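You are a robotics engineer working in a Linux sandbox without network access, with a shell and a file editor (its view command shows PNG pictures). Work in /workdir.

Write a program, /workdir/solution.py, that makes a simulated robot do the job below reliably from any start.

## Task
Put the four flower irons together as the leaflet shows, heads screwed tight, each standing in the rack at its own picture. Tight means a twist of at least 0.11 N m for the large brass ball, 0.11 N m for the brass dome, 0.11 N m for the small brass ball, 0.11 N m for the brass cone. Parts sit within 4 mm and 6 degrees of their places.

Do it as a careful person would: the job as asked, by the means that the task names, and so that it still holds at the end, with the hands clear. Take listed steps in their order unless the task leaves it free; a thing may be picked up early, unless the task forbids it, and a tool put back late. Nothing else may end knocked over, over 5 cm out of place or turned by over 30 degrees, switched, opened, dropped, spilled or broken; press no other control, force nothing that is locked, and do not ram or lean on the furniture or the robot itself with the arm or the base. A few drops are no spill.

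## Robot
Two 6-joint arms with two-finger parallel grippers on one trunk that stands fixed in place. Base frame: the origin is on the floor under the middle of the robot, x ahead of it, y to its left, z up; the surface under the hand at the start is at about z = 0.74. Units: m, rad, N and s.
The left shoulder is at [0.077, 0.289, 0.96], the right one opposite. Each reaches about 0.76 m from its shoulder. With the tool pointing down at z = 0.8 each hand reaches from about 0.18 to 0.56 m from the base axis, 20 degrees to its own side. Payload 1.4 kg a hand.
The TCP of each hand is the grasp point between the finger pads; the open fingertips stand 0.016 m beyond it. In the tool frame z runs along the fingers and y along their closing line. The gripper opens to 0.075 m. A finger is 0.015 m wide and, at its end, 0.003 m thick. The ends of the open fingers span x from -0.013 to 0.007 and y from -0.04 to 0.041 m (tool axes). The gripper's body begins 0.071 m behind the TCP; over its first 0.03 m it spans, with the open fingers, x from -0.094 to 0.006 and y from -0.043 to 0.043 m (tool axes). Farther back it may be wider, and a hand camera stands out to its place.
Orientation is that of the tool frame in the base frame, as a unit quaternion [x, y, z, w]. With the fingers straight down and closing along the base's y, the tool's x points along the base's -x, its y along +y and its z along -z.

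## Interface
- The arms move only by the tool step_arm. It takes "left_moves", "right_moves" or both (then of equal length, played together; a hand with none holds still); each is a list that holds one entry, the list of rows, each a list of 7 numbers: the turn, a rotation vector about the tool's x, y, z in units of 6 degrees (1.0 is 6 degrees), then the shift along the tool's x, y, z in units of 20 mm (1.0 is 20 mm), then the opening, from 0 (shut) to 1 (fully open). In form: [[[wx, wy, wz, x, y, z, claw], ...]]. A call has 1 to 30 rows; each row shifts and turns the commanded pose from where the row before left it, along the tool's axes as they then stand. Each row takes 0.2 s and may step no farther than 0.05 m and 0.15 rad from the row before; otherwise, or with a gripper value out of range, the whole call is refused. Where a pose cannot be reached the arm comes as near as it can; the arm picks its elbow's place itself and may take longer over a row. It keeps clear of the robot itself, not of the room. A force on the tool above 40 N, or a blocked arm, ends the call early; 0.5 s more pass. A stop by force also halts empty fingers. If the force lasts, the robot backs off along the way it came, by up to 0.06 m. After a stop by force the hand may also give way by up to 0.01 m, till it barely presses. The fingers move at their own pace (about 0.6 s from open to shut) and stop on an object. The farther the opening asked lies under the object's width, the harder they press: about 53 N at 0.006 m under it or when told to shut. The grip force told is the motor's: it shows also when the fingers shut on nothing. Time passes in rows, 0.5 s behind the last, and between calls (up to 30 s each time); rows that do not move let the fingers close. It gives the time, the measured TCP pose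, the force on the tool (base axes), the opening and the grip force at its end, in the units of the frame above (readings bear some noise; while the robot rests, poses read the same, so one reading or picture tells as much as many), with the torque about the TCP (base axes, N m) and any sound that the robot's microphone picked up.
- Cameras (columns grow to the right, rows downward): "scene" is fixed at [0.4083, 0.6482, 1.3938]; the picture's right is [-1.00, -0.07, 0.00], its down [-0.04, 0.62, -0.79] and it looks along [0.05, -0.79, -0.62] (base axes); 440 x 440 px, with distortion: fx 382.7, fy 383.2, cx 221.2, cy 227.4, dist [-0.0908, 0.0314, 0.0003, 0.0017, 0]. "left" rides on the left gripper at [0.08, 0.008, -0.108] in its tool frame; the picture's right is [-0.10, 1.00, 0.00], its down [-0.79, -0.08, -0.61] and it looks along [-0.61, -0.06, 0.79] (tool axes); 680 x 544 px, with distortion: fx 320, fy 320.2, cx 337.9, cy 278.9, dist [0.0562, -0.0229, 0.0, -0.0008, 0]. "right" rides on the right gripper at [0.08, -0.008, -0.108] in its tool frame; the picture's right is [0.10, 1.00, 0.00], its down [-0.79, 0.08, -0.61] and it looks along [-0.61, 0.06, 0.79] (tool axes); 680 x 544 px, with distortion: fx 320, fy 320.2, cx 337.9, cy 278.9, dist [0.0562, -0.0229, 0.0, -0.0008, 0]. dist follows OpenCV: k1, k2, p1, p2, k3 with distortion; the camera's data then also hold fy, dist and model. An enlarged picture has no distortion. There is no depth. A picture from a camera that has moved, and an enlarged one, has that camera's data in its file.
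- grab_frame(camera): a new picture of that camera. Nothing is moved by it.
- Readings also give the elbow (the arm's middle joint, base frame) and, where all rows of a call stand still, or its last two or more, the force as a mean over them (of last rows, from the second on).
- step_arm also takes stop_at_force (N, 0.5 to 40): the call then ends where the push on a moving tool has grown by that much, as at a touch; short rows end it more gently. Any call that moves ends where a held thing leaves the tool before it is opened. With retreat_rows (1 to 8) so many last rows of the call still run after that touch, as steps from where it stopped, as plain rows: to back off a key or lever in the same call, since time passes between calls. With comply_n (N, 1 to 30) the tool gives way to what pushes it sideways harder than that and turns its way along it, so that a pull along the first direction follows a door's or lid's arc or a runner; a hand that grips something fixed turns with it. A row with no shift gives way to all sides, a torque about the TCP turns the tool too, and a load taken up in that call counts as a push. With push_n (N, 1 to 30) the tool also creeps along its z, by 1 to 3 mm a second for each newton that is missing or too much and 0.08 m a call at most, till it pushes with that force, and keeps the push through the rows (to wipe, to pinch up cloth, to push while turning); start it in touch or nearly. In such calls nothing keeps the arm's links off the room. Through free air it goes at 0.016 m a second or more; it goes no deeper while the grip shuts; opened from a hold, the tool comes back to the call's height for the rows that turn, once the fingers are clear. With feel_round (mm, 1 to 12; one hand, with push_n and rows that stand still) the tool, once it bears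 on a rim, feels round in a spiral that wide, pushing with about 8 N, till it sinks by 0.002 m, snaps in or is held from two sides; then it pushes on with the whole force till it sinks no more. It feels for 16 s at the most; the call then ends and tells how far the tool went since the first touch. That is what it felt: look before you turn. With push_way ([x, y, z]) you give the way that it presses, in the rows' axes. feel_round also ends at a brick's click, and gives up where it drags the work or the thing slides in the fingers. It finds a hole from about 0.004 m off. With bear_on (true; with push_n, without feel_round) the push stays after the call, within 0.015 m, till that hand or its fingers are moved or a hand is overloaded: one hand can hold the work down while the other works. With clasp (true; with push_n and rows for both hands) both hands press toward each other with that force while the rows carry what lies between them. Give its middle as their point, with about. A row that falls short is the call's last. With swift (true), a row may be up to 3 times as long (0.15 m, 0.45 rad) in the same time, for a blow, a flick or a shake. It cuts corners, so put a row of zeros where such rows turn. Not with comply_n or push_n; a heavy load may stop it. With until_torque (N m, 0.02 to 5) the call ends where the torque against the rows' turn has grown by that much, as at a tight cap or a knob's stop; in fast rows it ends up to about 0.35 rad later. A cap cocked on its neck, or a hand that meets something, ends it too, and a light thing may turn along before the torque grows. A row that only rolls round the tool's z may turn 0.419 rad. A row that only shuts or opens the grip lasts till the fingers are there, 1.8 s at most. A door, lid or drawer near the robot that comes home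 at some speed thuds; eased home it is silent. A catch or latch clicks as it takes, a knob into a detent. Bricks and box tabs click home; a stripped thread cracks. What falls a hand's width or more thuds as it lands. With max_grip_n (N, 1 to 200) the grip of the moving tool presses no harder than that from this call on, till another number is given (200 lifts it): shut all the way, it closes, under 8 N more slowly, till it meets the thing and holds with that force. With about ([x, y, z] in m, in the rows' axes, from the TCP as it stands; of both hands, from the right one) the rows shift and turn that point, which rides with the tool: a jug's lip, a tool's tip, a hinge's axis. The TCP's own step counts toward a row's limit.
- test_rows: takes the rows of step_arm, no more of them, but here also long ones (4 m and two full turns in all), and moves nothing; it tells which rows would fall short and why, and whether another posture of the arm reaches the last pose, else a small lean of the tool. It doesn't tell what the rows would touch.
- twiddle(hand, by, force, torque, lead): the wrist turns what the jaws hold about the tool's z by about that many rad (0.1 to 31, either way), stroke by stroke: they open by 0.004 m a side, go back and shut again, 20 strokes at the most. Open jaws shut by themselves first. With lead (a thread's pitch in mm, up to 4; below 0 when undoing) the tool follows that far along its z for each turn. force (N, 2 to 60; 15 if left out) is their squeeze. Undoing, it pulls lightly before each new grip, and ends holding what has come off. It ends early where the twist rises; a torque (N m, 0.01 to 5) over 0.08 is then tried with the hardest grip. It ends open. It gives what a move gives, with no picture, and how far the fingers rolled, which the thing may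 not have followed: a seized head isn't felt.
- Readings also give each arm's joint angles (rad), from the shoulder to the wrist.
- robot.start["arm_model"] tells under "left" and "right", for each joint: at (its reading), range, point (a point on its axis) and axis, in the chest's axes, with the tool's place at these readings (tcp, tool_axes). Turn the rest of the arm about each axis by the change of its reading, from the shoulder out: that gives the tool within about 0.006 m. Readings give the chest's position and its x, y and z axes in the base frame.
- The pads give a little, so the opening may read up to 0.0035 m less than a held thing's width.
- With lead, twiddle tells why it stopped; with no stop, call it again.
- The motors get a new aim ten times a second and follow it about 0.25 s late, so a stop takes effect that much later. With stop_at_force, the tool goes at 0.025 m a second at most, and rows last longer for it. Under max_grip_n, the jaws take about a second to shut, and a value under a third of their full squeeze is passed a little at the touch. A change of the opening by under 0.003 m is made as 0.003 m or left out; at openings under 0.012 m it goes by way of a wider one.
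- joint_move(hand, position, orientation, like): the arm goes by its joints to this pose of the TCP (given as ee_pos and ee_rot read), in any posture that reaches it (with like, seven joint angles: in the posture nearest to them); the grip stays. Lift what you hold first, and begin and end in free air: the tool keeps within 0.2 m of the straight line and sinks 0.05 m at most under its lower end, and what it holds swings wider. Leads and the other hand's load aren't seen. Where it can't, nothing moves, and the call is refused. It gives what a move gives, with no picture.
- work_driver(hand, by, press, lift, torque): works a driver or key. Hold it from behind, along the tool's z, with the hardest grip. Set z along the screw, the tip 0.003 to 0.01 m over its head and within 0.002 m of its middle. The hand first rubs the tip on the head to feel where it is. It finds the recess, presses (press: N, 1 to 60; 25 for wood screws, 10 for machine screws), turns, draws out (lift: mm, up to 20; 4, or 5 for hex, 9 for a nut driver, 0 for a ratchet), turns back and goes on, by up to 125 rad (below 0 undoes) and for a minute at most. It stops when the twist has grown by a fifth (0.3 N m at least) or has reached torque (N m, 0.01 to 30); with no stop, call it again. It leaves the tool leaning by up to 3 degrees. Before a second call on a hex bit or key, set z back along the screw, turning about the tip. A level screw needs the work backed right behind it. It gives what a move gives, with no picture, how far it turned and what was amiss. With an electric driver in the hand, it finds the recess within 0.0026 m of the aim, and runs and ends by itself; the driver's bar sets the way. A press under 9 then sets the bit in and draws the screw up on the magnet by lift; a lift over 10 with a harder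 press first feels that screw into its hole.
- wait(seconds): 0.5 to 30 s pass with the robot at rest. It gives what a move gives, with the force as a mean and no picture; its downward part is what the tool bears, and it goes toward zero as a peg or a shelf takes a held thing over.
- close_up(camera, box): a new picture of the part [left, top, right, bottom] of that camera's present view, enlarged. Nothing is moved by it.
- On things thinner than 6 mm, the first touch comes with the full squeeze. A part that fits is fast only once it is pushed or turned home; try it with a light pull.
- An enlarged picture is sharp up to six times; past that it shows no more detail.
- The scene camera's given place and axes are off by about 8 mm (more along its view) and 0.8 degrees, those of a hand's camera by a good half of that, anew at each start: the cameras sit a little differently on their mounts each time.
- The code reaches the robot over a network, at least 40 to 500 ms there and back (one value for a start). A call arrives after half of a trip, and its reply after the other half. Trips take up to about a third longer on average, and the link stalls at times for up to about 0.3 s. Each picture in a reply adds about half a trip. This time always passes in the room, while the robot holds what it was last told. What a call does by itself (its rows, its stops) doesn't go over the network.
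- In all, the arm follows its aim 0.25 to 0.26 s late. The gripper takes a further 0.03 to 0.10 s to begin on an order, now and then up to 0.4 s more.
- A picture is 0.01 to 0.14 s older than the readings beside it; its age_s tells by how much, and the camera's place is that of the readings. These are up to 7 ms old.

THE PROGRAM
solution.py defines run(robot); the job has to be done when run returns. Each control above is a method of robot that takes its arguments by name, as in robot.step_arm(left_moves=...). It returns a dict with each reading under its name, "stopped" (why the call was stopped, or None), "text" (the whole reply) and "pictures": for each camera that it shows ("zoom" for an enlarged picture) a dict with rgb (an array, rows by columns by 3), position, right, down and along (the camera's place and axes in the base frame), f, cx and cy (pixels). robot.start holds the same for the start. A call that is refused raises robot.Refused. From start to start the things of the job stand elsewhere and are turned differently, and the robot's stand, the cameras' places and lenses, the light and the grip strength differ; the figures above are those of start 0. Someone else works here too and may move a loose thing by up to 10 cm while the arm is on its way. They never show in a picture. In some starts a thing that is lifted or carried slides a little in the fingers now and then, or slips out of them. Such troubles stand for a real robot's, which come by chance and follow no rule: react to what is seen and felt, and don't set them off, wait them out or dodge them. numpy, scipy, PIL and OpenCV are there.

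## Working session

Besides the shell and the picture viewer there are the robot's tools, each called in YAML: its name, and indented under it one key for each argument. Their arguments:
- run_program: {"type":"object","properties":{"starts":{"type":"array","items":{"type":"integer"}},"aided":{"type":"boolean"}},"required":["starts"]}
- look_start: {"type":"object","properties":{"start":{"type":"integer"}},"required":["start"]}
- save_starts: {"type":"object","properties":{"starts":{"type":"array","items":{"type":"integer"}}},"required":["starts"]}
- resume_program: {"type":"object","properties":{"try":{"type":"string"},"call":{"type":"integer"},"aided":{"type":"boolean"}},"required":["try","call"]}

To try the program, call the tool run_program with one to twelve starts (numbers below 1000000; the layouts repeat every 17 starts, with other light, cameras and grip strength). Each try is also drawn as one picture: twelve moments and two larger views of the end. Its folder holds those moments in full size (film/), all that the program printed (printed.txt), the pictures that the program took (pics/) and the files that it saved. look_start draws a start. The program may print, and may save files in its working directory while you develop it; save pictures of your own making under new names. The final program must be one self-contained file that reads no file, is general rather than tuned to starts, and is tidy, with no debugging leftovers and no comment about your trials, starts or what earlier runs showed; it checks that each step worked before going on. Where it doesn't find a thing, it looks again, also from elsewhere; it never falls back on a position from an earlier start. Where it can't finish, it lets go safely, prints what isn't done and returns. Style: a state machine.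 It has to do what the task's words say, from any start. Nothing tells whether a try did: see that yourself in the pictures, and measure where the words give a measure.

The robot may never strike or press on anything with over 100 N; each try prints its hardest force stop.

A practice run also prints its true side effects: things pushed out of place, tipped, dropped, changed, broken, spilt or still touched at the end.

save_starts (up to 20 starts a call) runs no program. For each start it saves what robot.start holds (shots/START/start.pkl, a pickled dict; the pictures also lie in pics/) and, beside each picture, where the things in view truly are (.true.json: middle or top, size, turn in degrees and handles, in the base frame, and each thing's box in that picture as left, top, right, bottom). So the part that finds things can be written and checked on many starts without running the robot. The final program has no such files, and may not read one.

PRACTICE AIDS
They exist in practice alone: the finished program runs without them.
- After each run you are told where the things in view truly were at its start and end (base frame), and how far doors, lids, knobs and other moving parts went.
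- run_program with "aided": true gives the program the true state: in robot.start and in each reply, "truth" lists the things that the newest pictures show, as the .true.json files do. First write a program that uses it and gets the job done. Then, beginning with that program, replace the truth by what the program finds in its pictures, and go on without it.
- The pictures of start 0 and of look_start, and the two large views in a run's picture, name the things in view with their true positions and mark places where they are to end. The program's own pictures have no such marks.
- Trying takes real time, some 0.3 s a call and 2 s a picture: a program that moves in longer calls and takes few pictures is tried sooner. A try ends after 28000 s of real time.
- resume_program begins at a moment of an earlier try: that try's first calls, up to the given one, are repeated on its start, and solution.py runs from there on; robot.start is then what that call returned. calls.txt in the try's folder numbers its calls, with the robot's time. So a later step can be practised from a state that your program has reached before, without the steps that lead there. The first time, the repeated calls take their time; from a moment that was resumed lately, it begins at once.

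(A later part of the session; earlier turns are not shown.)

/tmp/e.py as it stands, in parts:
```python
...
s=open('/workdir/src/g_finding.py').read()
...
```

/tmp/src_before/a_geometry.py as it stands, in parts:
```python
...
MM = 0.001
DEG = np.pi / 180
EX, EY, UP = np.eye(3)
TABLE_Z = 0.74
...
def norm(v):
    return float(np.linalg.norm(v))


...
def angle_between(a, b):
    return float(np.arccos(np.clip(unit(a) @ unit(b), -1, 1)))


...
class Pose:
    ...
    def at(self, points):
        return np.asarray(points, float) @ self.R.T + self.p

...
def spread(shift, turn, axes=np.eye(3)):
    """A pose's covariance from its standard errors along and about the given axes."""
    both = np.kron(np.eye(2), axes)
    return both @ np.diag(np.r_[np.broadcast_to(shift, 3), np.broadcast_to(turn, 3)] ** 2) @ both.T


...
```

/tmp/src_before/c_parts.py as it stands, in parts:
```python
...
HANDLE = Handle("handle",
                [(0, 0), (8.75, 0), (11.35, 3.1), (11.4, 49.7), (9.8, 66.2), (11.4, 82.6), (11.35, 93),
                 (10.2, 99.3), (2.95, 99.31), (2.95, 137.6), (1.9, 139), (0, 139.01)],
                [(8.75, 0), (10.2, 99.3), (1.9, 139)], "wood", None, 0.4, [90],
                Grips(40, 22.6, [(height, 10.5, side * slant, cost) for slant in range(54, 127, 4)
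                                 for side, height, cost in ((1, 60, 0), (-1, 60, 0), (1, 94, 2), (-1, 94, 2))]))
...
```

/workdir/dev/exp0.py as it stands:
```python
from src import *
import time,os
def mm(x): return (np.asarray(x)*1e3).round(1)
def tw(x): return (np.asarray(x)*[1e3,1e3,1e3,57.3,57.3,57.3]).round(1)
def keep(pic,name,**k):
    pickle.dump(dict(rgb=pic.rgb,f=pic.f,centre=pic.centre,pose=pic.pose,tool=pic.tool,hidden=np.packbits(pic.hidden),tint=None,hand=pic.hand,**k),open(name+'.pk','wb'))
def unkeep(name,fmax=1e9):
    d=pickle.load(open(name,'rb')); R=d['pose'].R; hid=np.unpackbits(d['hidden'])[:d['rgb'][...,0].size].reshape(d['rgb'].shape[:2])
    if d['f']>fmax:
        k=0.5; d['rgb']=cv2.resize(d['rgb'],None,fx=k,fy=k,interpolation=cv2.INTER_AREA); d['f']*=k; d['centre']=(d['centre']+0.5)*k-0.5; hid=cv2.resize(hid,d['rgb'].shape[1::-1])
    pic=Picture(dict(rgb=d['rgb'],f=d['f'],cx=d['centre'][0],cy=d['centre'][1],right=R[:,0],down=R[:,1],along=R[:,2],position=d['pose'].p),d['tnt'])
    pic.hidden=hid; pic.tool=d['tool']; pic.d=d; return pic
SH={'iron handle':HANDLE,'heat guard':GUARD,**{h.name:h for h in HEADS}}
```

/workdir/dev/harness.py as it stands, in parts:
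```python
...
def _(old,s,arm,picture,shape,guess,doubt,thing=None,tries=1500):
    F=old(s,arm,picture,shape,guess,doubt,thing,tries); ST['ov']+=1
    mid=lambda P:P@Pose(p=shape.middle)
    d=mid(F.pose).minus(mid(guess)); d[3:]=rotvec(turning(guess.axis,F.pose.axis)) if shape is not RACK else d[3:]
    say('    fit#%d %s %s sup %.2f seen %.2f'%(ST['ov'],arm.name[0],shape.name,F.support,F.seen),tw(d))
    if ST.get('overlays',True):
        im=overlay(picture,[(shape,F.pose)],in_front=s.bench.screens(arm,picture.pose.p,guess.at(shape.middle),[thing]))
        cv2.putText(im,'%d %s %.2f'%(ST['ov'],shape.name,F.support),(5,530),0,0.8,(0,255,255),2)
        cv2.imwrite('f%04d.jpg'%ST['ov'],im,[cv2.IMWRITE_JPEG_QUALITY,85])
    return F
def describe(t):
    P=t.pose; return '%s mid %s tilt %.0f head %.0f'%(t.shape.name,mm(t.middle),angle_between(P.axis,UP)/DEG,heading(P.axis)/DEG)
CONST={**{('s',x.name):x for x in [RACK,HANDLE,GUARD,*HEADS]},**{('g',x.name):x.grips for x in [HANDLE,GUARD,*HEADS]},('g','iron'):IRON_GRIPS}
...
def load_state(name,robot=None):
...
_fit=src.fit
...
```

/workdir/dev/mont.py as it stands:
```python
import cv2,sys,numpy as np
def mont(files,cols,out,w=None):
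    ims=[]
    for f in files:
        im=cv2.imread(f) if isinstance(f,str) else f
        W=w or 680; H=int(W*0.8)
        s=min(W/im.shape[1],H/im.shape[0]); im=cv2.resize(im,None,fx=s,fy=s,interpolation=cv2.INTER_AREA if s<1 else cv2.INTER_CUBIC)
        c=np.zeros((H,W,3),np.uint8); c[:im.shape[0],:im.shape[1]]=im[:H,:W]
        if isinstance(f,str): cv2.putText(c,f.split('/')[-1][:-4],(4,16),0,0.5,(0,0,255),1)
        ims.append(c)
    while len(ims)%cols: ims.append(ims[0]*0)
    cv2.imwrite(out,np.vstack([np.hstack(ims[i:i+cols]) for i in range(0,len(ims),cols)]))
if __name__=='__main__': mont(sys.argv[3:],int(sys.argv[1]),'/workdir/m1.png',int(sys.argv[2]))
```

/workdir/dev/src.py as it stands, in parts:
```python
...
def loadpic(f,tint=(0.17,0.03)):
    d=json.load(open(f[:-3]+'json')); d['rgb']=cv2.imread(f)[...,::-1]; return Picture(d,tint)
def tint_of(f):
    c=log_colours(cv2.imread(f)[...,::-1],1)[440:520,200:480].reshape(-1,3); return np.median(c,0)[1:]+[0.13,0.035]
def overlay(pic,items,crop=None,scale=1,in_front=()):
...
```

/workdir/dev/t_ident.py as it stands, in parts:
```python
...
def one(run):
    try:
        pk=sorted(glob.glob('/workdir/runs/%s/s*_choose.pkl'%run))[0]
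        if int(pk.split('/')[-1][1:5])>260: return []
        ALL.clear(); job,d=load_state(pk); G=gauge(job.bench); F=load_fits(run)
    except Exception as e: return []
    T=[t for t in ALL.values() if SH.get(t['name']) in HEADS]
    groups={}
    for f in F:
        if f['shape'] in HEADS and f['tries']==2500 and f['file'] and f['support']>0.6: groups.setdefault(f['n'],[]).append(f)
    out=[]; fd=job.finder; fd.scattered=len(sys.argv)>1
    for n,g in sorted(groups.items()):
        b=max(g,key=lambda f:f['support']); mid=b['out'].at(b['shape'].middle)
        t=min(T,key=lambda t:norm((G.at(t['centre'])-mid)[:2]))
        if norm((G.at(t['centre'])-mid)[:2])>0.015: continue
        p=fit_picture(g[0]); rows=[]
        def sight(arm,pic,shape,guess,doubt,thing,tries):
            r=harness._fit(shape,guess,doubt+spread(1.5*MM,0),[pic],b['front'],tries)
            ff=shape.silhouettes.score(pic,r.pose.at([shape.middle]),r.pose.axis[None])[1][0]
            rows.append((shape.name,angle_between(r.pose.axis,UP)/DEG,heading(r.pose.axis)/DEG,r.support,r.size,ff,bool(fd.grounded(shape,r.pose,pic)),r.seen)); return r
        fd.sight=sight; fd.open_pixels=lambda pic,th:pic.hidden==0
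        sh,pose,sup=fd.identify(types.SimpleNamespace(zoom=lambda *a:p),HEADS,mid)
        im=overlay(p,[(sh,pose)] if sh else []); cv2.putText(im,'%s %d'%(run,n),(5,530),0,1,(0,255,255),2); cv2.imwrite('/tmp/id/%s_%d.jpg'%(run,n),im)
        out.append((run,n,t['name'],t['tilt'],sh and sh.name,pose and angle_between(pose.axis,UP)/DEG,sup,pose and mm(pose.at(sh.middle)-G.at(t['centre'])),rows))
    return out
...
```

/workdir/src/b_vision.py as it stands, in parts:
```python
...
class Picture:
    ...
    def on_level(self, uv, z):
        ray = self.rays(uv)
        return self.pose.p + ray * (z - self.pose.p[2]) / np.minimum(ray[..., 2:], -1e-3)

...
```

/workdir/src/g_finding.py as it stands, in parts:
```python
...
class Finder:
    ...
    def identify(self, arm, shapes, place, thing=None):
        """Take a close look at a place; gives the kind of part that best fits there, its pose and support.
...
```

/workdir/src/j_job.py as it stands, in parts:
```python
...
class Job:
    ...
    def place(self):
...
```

View /workdir/m1.png

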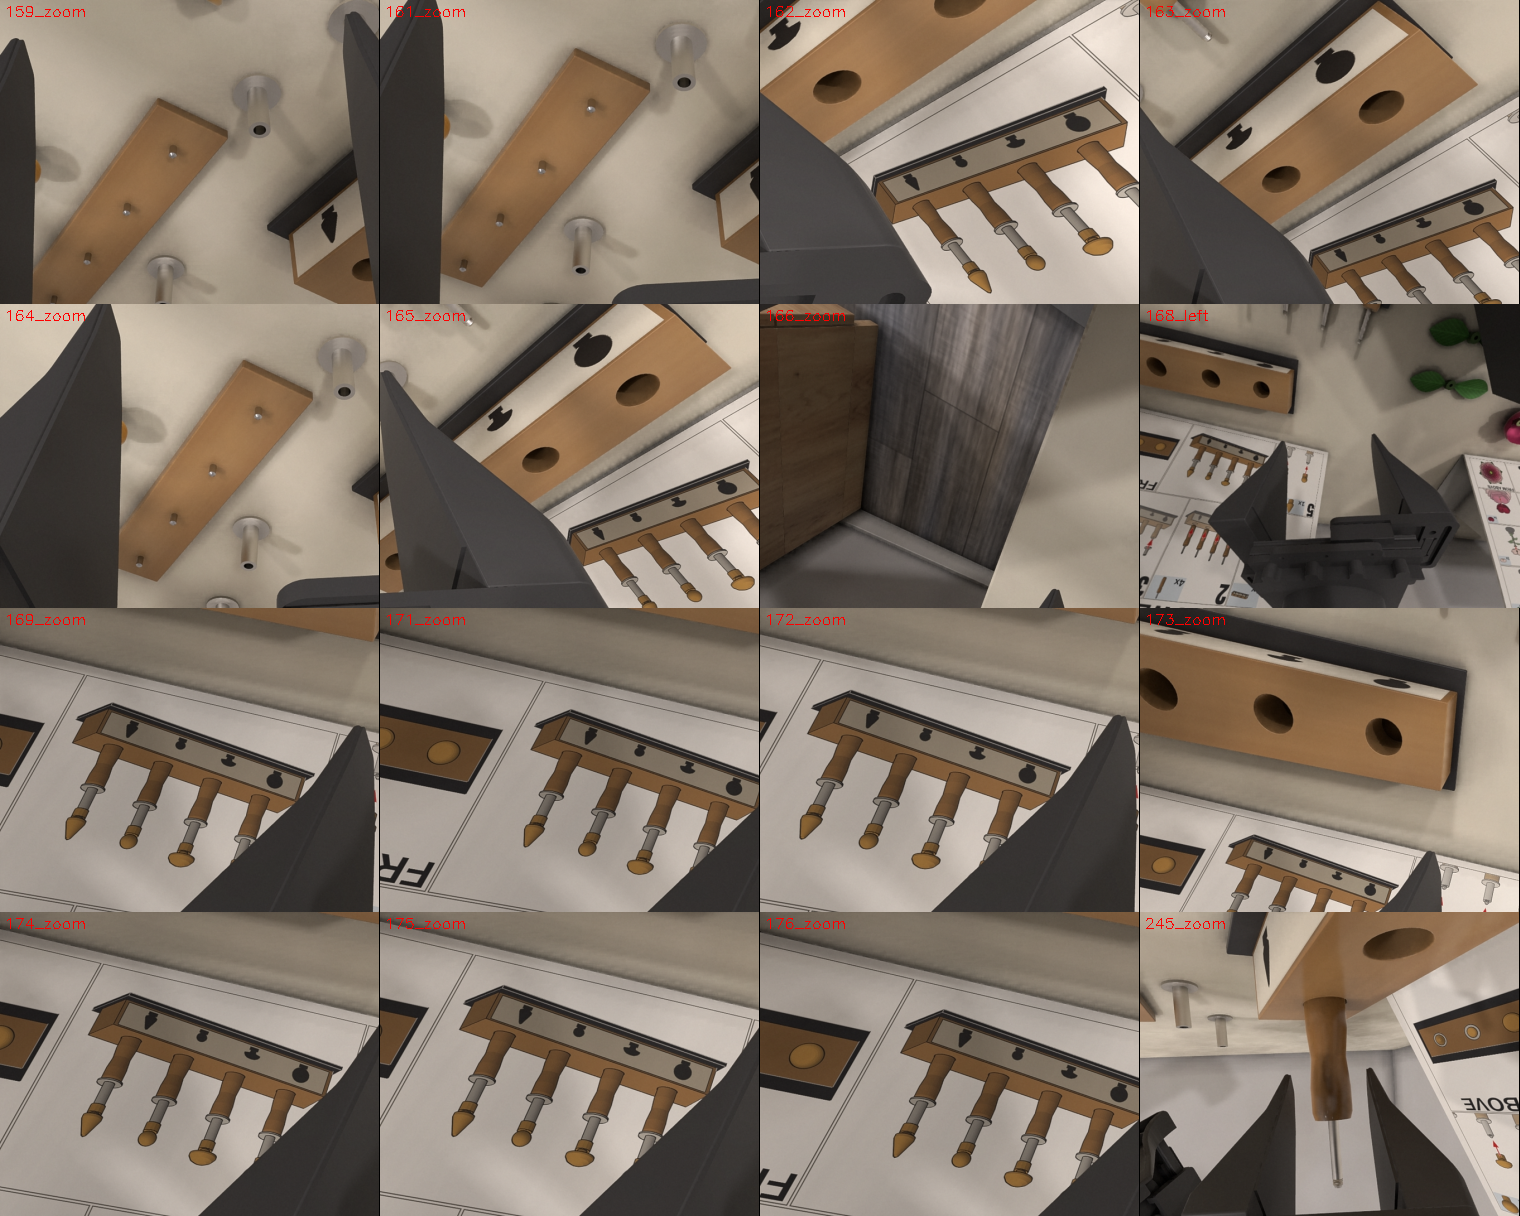

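```bash
cd /workdir && sed -n 1,146p src/b_vision.py; grep -n "def loadpic" -A10 dev/*.py | head -30
```

```text
# ---------------------------------------------------------------- pictures

BINS = 16
EDGE = 4.2
FAINT = 0.38


def log_colours(rgb, blur):
    """Log brightness, red against blue, and green against both."""
    r, g, b = cv2.split(np.log(cv2.GaussianBlur(rgb.astype(np.float32), (0, 0), blur) + 4))
    return cv2.merge([(r + g + b) / 3, r - b, g - (r + b) / 2])


def disc(size):
    return cv2.getStructuringElement(cv2.MORPH_ELLIPSE, (size, size))


def sample(image, uv):
    """An image's values at an array of pixel places."""
    places = np.float32(uv).reshape(-1, 2)
    padded = np.r_[places, np.zeros((512 - len(places) % 512, 2), np.float32)].reshape(-1, 512, 2)
    values = cv2.remap(image, padded, None, cv2.INTER_LINEAR, borderMode=cv2.BORDER_REPLICATE)
    return values.reshape(-1, *image.shape[2:])[:len(places)].reshape(np.shape(uv)[:-1] + image.shape[2:])


class Picture:
    """An undistorted picture with its camera, colours taken against the table's tint."""

    def __init__(self, data, tint):
        rgb = np.ascontiguousarray(data["rgb"])
        self.f, self.centre = float(data["f"]), np.array([data["cx"], data["cy"]], float)
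        self.hidden = np.zeros(rgb.shape[:2], np.uint8)
        if "dist" in data:
            lens = np.array([[self.f, 0, data["cx"]], [0, data["fy"], data["cy"]], [0, 0, 1]])
            ideal = np.array([[self.f, 0, data["cx"]], [0, self.f, data["cy"]], [0, 0, 1]])
            maps = cv2.initUndistortRectifyMap(lens, np.array(data["dist"], float), None, ideal,
                                               rgb.shape[1::-1], cv2.CV_32FC1)
            rgb = cv2.remap(rgb, *maps, cv2.INTER_LINEAR, borderMode=cv2.BORDER_REPLICATE)
            self.hidden = cv2.dilate(cv2.remap(self.hidden, *maps, cv2.INTER_NEAREST, borderValue=1), np.ones((5, 5)))
        axes = np.array([data["right"], data["down"], data["along"]], float).T
        self.told = Pose(Rotation.from_matrix(axes).as_matrix(), data["position"])
        self.pose = self.told
        self.rgb = rgb
        self.size = np.array(rgb.shape[1::-1])
        self.colours = log_colours(rgb, 0.9) - np.float32([0, *tint])
        balance = np.exp([-tint[0] / 2, -tint[1], tint[0] / 2])[:, None]
        mix = np.float32(balance * [[1, 1, -0.5], [1, 0, 1], [1, -1, -0.5]])
        signal = cv2.GaussianBlur(rgb.astype(np.float32), (0, 0), 0.9) @ mix
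        grain = 2.1 * np.percentile(np.abs(signal[::3, 2::3] - signal[::3, :-2:3]) / 2, 35, axis=(0, 1))
        self.signal = signal / np.maximum(grain, [0.5, 0.2, 0.15]).astype(np.float32)
        self._stuff, self._fields, self._edges = {}, {}, None

    def project(self, points):
        local = self.pose.local(points)
        return local[..., :2] / np.maximum(local[..., 2:], 1e-3) * self.f + self.centre

    def rays(self, uv):
        xy = (np.asarray(uv, float) - self.centre) / self.f
        return unit(np.concatenate([xy, np.ones_like(xy[..., :1])], -1) @ self.pose.R.T)

    def pixels(self):
        return np.dstack(np.indices(self.hidden.shape)[::-1])

    def on_level(self, uv, z):
        ray = self.rays(uv)
        return self.pose.p + ray * (z - self.pose.p[2]) / np.minimum(ray[..., 2:], -1e-3)

    def shows(self, points, margin=3):
        """Which points lie in the picture and are not behind the hand."""
        uv = self.project(points)
        inside = np.all((uv > margin) & (uv < self.size - 1 - margin), -1)
        col, row = np.moveaxis(np.clip(uv, 0, self.size - 1).astype(int), -1, 0)
        return inside & (self.pose.local(points)[..., 2] > 0.02) & (self.hidden[row, col] == 0)

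    def stuff(self, name):
        """How well each pixel's colour fits a material, from 0 to 1."""
        if name not in self._stuff:
            _, warm, green = cv2.split(cv2.GaussianBlur(self.colours, (0, 0), 1.2))
            yellow = green - 0.05 * warm

            def above(value, low, high):
                return np.clip((value - low) / (high - low), 0, 1)

            not_leaf = above(-green + 0.3 * warm, -0.12, -0.04)
            self._stuff[name] = {
                "wood": lambda: above(warm, 0.15, 0.32) * above(-yellow, -0.10, -0.06) * above(yellow, -0.12, -0.06),
                "brass": lambda: above(warm, 0.25, 0.45) * above(yellow, 0.04, 0.075) * not_leaf,
                "warm": lambda: above(warm, 0.15, 0.32) * above(yellow, -0.12, -0.06) * not_leaf,
                "grey": lambda: above(-warm, -0.40, -0.22),
                "any": lambda: np.ones_like(warm),
            }[name]().astype(np.float32)
        return self._stuff[name]

    def bare(self):
        """Which pixels show bare table: wide, smooth patches of its colour."""
        _, warm, green = cv2.split(cv2.GaussianBlur(self.colours, (0, 0), 1.5))
        smooth = ((np.abs(warm) < 0.2) & (np.abs(green) < 0.07) & (self.hidden == 0)).astype(np.uint8)
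        col, row = self.edges()[0].T
        marks = np.zeros_like(smooth)
        marks[row, col] = 1
        smooth[cv2.dilate(marks, np.ones((5, 5))) > 0] = 0
        _, labels = cv2.connectedComponents(cv2.morphologyEx(smooth, cv2.MORPH_OPEN, disc(7)), connectivity=4)
        area = np.bincount(labels.ravel()) + 1
        tone, light = (np.bincount(labels.ravel(), part.ravel()) / area for part in (warm, self.colours[..., 0]))
        plain = (area > 1500) & (np.abs(tone) < 0.1) & (light > np.median(self.colours[self.hidden == 0, 0]) - 0.5)
        return (plain[labels] & (labels > 0)).astype(np.float32)

    def bounds(self, material, uv, normal):
        """Which of these edge points could bound the material, their normals pointing out of it."""
        stuff = self.stuff(material)
        if material != "brass":
            return sample(stuff, uv - 3 * normal) > 0.35
        inner = [sample(stuff, uv - depth * normal) for depth in (3, max(4, 0.006 * self.f), max(5, 0.012 * self.f))]
        return np.max(inner, 0) - sample(stuff, uv + 3 * normal) > 0.35

    def edges(self):
        """Edge pixels and their normals."""
        if self._edges is None:
            gx, gy = (cv2.Sobel(self.signal, -1, *order, scale=0.125) for order in ((1, 0), (0, 1)))
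            xx, yy, xy = ((a * b) @ np.ones(3, np.float32) for a, b in ((gx, gx), (gy, gy), (gx, gy)))
            strength = np.sqrt((xx + yy + np.hypot(xx - yy, 2 * xy)) / 2)
            rows, cols = np.nonzero((strength > EDGE) & (self.hidden == 0))
            turn = np.arctan2(2 * xy[rows, cols], (xx - yy)[rows, cols]) / 2
            uv, normal = np.c_[cols, rows], np.c_[np.cos(turn), np.sin(turn)]
            here = strength[rows, cols]
            ridge = (here >= sample(strength, uv + normal)) & (here >= sample(strength, uv - normal))
            self._edges = uv[ridge], normal[ridge]
        return self._edges

    def field(self, material):
        """For each direction of the outward normal, the distance to a material's nearest edge."""
        if material not in self._fields:
            uv, normal = self.edges()
            uv, normal = np.r_[uv, uv], np.r_[normal, -normal]
            keep = self.bounds(material, uv, normal)
            uv, turn = uv[keep], np.arctan2(normal[keep, 1], normal[keep, 0])
            layers = []
            for k in range(BINS):
                free = np.ones(self.hidden.shape, np.uint8)
                col, row = uv[np.abs(wrap(turn - 2 * np.pi * k / BINS)) < 20 * DEG].T
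                free[row, col] = 0
                layers.append(np.minimum(cv2.distanceTransform(free, cv2.DIST_L2, 3), 250).astype(np.uint8))
            self._fields[material] = np.array(layers)
        return self._fields[material]
dev/src.py:5:def loadpic(f,tint=(0.17,0.03)):
dev/src.py-6-    d=json.load(open(f[:-3]+'json')); d['rgb']=cv2.imread(f)[...,::-1]; return Picture(d,tint)
dev/src.py-7-def tint_of(f):
dev/src.py-8-    c=log_colours(cv2.imread(f)[...,::-1],1)[440:520,200:480].reshape(-1,3); return np.median(c,0)[1:]+[0.13,0.035]
dev/src.py-9-def overlay(pic,items,crop=None,scale=1,in_front=()):
dev/src.py-10-    im=cv2.resize(np.ascontiguousarray(pic.rgb[...,::-1]),None,fx=scale,fy=scale,interpolation=cv2.INTER_CUBIC); U=[]
dev/src.py-11-    for shape,pose in items:
dev/src.py-12-        s=Sight(pic,shape,pose,pose.p,in_front,4)
dev/src.py-13-        if len(s.uv)==0: continue
dev/src.py-14-        g,ok=s.offsets(3); U.append(s.uv)
dev/src.py-15-        for u,o,gg in zip(s.uv,ok,g): cv2.circle(im,tuple(int(x) for x in ((u+0.5)*scale-0.5)*16),12,(0,255,0) if o and abs(gg)<1.5 else (0,0,255),-1,cv2.LINE_AA,4)
```

```bash
cd /workdir/dev && cat > t_phantom.py <<'E'
from harness import *
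import harness, types, re
from mont import mont
run='/workdir/runs/046_start86/pics/'
job,d=load_state('/workdir/runs/039_start52/'+sorted(f for f in os.listdir('/workdir/runs/039_start52') if f.endswith('choose.pkl'))[0]); fd=job.finder
tint={h:tint_of(run+'000_%s.png'%h) for h in('left','right')}
num=lambda f:int(re.findall(r'pics/(\d+)_',f)[0])
hand='right'; out=[]; full=[]
for f in sorted(glob.glob(run+'*.png'),key=num):
    if not 52<num(f)<222: continue
    if 'zoom' not in f: hand=f.split('_')[-1][:-4]; full.append(f); view=len(full)-1; continue
    p=loadpic(f,tint[hand]); place=p.on_level(p.size/2,TABLE_Z+0.012)
    if 'solid' and p.f*0.19/norm(place-p.pose.p)>760: continue
    if place[0]>0.42 or place[1]>0.3: continue
    fd.scattered=view>11
    fd.sight=lambda arm,pic,shape,guess,doubt,thing,tries:harness._fit(shape,guess,doubt+spread(1.5*MM,0),[pic],(),tries)
    fd.open_pixels=lambda pic,th:pic.hidden==0
    sh,pose,sup=fd.identify(types.SimpleNamespace(zoom=lambda *a:p),[HANDLE],place)
    print(num(f),'view',view,hand,mm(place),sh and ('mid',mm(pose.at(sh.middle)),'tilt %.0f'%(angle_between(pose.axis,UP)/DEG),'sup %.2f'%sup),flush=True)
    if sh:
        im=overlay(p,[(sh,pose)]); cv2.putText(im,'%d sup %.2f'%(num(f),sup),(5,530),0,1.2,(0,255,255),3); out.append(im)
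mont(out[:16],4,'/workdir/m1.png',380); mont(full,6,'/workdir/m2.png',300)
E
python3 t_phantom.py
```

```text
54 view 0 right [ 241.  -143.6  752. ] None
56 view 0 right [ 239.3 -129.5  752. ] None
57 view 0 right [ 240.7 -150.   752. ] None
58 view 0 right [ 242.2 -152.   752. ] None
63 view 0 right [387.2  30.2 752. ] None
67 view 0 right [ 235.6 -108.3  752. ] None
68 view 0 right [287.1 -73.8 752. ] None
69 view 0 right [ 201.8 -132.   752. ] None
73 view 1 right [ 403.  -378.7  752. ] None
74 view 1 right [ 415.1 -397.5  752. ] None
76 view 1 right [ 297.4 -430.6  752. ] None
77 view 1 right [ 274.6 -459.1  752. ] None
80 view 1 right [ 309.2 -348.6  752. ] None
81 view 1 right [ 239.8 -438.8  752. ] None
89 view 2 left [340.4  99.6 752. ] ('mid', array([333.6,  95.2, 749.6]), 'tilt 89', 'sup 0.85')
90 view 2 left [344.8 150.7 752. ] None
91 view 2 left [339.6  99.  752. ] ('mid', array([333.5,  95.1, 749.4]), 'tilt 89', 'sup 0.86')
103 view 3 left [277.6 173.6 752. ] ('mid', array([266.9, 175.7, 750. ]), 'tilt 91', 'sup 0.95')
104 view 3 left [284.6 188.4 752. ] ('mid', array([266.9, 175.7, 750. ]), 'tilt 92', 'sup 0.96')
105 view 3 left [277.7 144.1 752. ] ('mid', array([296.8, 134. , 750.2]), 'tilt 91', 'sup 0.84')
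106 view 3 left [293.  212.9 752. ] None
107 view 3 left [277.6 160.6 752. ] ('mid', array([266.8, 175.6, 749.9]), 'tilt 91', 'sup 0.96')
118 view 5 left [ 244.4 -290.1  752. ] None
120 view 5 left [ 219.  -331.5  752. ] None
121 view 5 left [ 234.2 -305.7  752. ] None
122 view 5 left [ 260.5 -265.   752. ] None
134 view 7 right [ 392.9 -295.7  752. ] None
137 view 8 right [ 271.3 -435.8  752. ] None
138 view 8 right [ 287.9 -456.3  752. ] None
139 view 8 right [ 317.9 -483.4  752. ] None
166 view 12 left [ 252.4 -132.2  752. ] None
189 view 15 left [ 294.6 -224.4  752. ] ('mid', array([ 306.9, -182.8,  767.9]), 'tilt 114', 'sup 0.51')
190 view 15 left [ 306.8 -208.3  752. ] ('mid', array([ 309.4, -179.6,  778.5]), 'tilt 124', 'sup 0.57')
192 view 15 left [ 256.1 -271.7  752. ] ('mid', array([ 267.8, -242.4,  763.3]), 'tilt 108', 'sup 0.49')
193 view 15 left [ 277.  -247.4  752. ] ('mid', array([ 295.3, -198.6,  777.5]), 'tilt 65', 'sup 0.55')
194 view 15 left [ 256.5 -272.   752. ] ('mid', array([ 286. , -212.1,  782.9]), 'tilt 61', 'sup 0.52')
195 view 15 left [ 316.3 -186.5  752. ] ('mid', array([ 319.3, -164.7,  765. ]), 'tilt 100', 'sup 0.45')
196 view 15 left [ 247.3 -286.5  752. ] ('mid', array([ 245.9, -274.1,  768. ]), 'tilt 103', 'sup 0.49')
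211 view 18 left [ 314.  -166.6  752. ] None
216 view 18 left [260.8 178.3 752. ] ('mid', array([259.8, 176.5, 749.1]), 'tilt 92', 'sup 0.99')
```

View /workdir/m1.png

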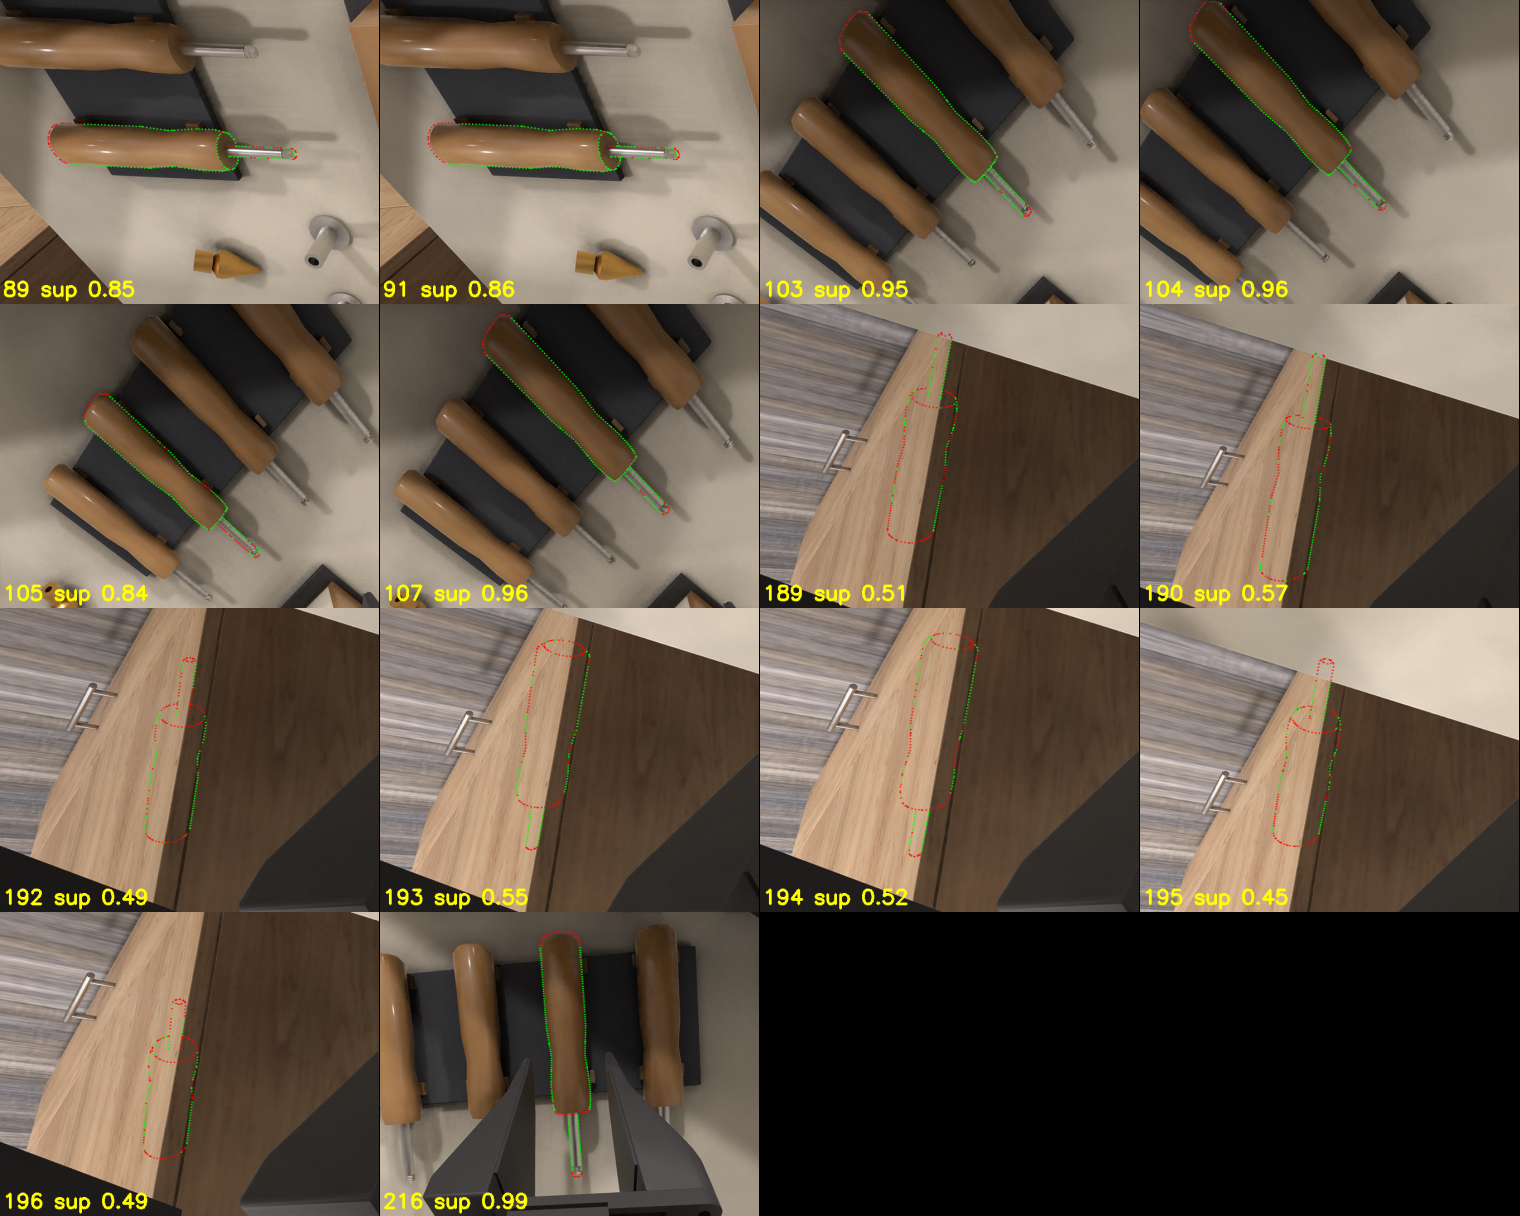

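View /workdir/m2.png

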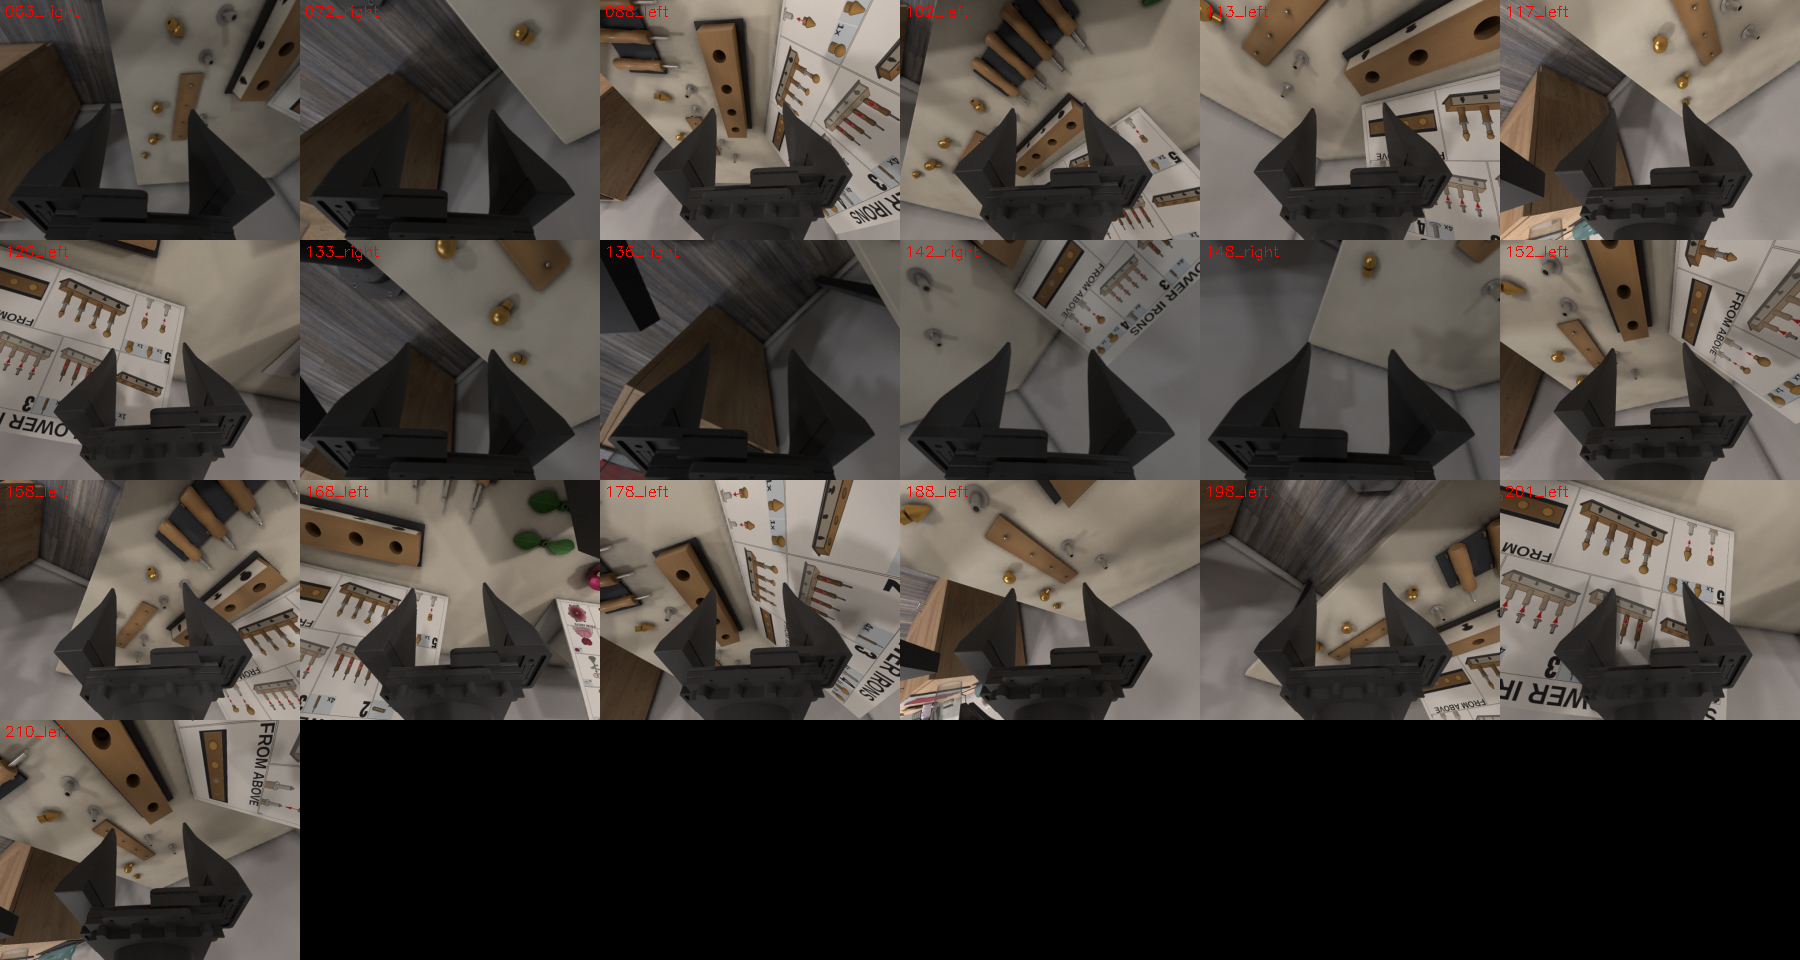

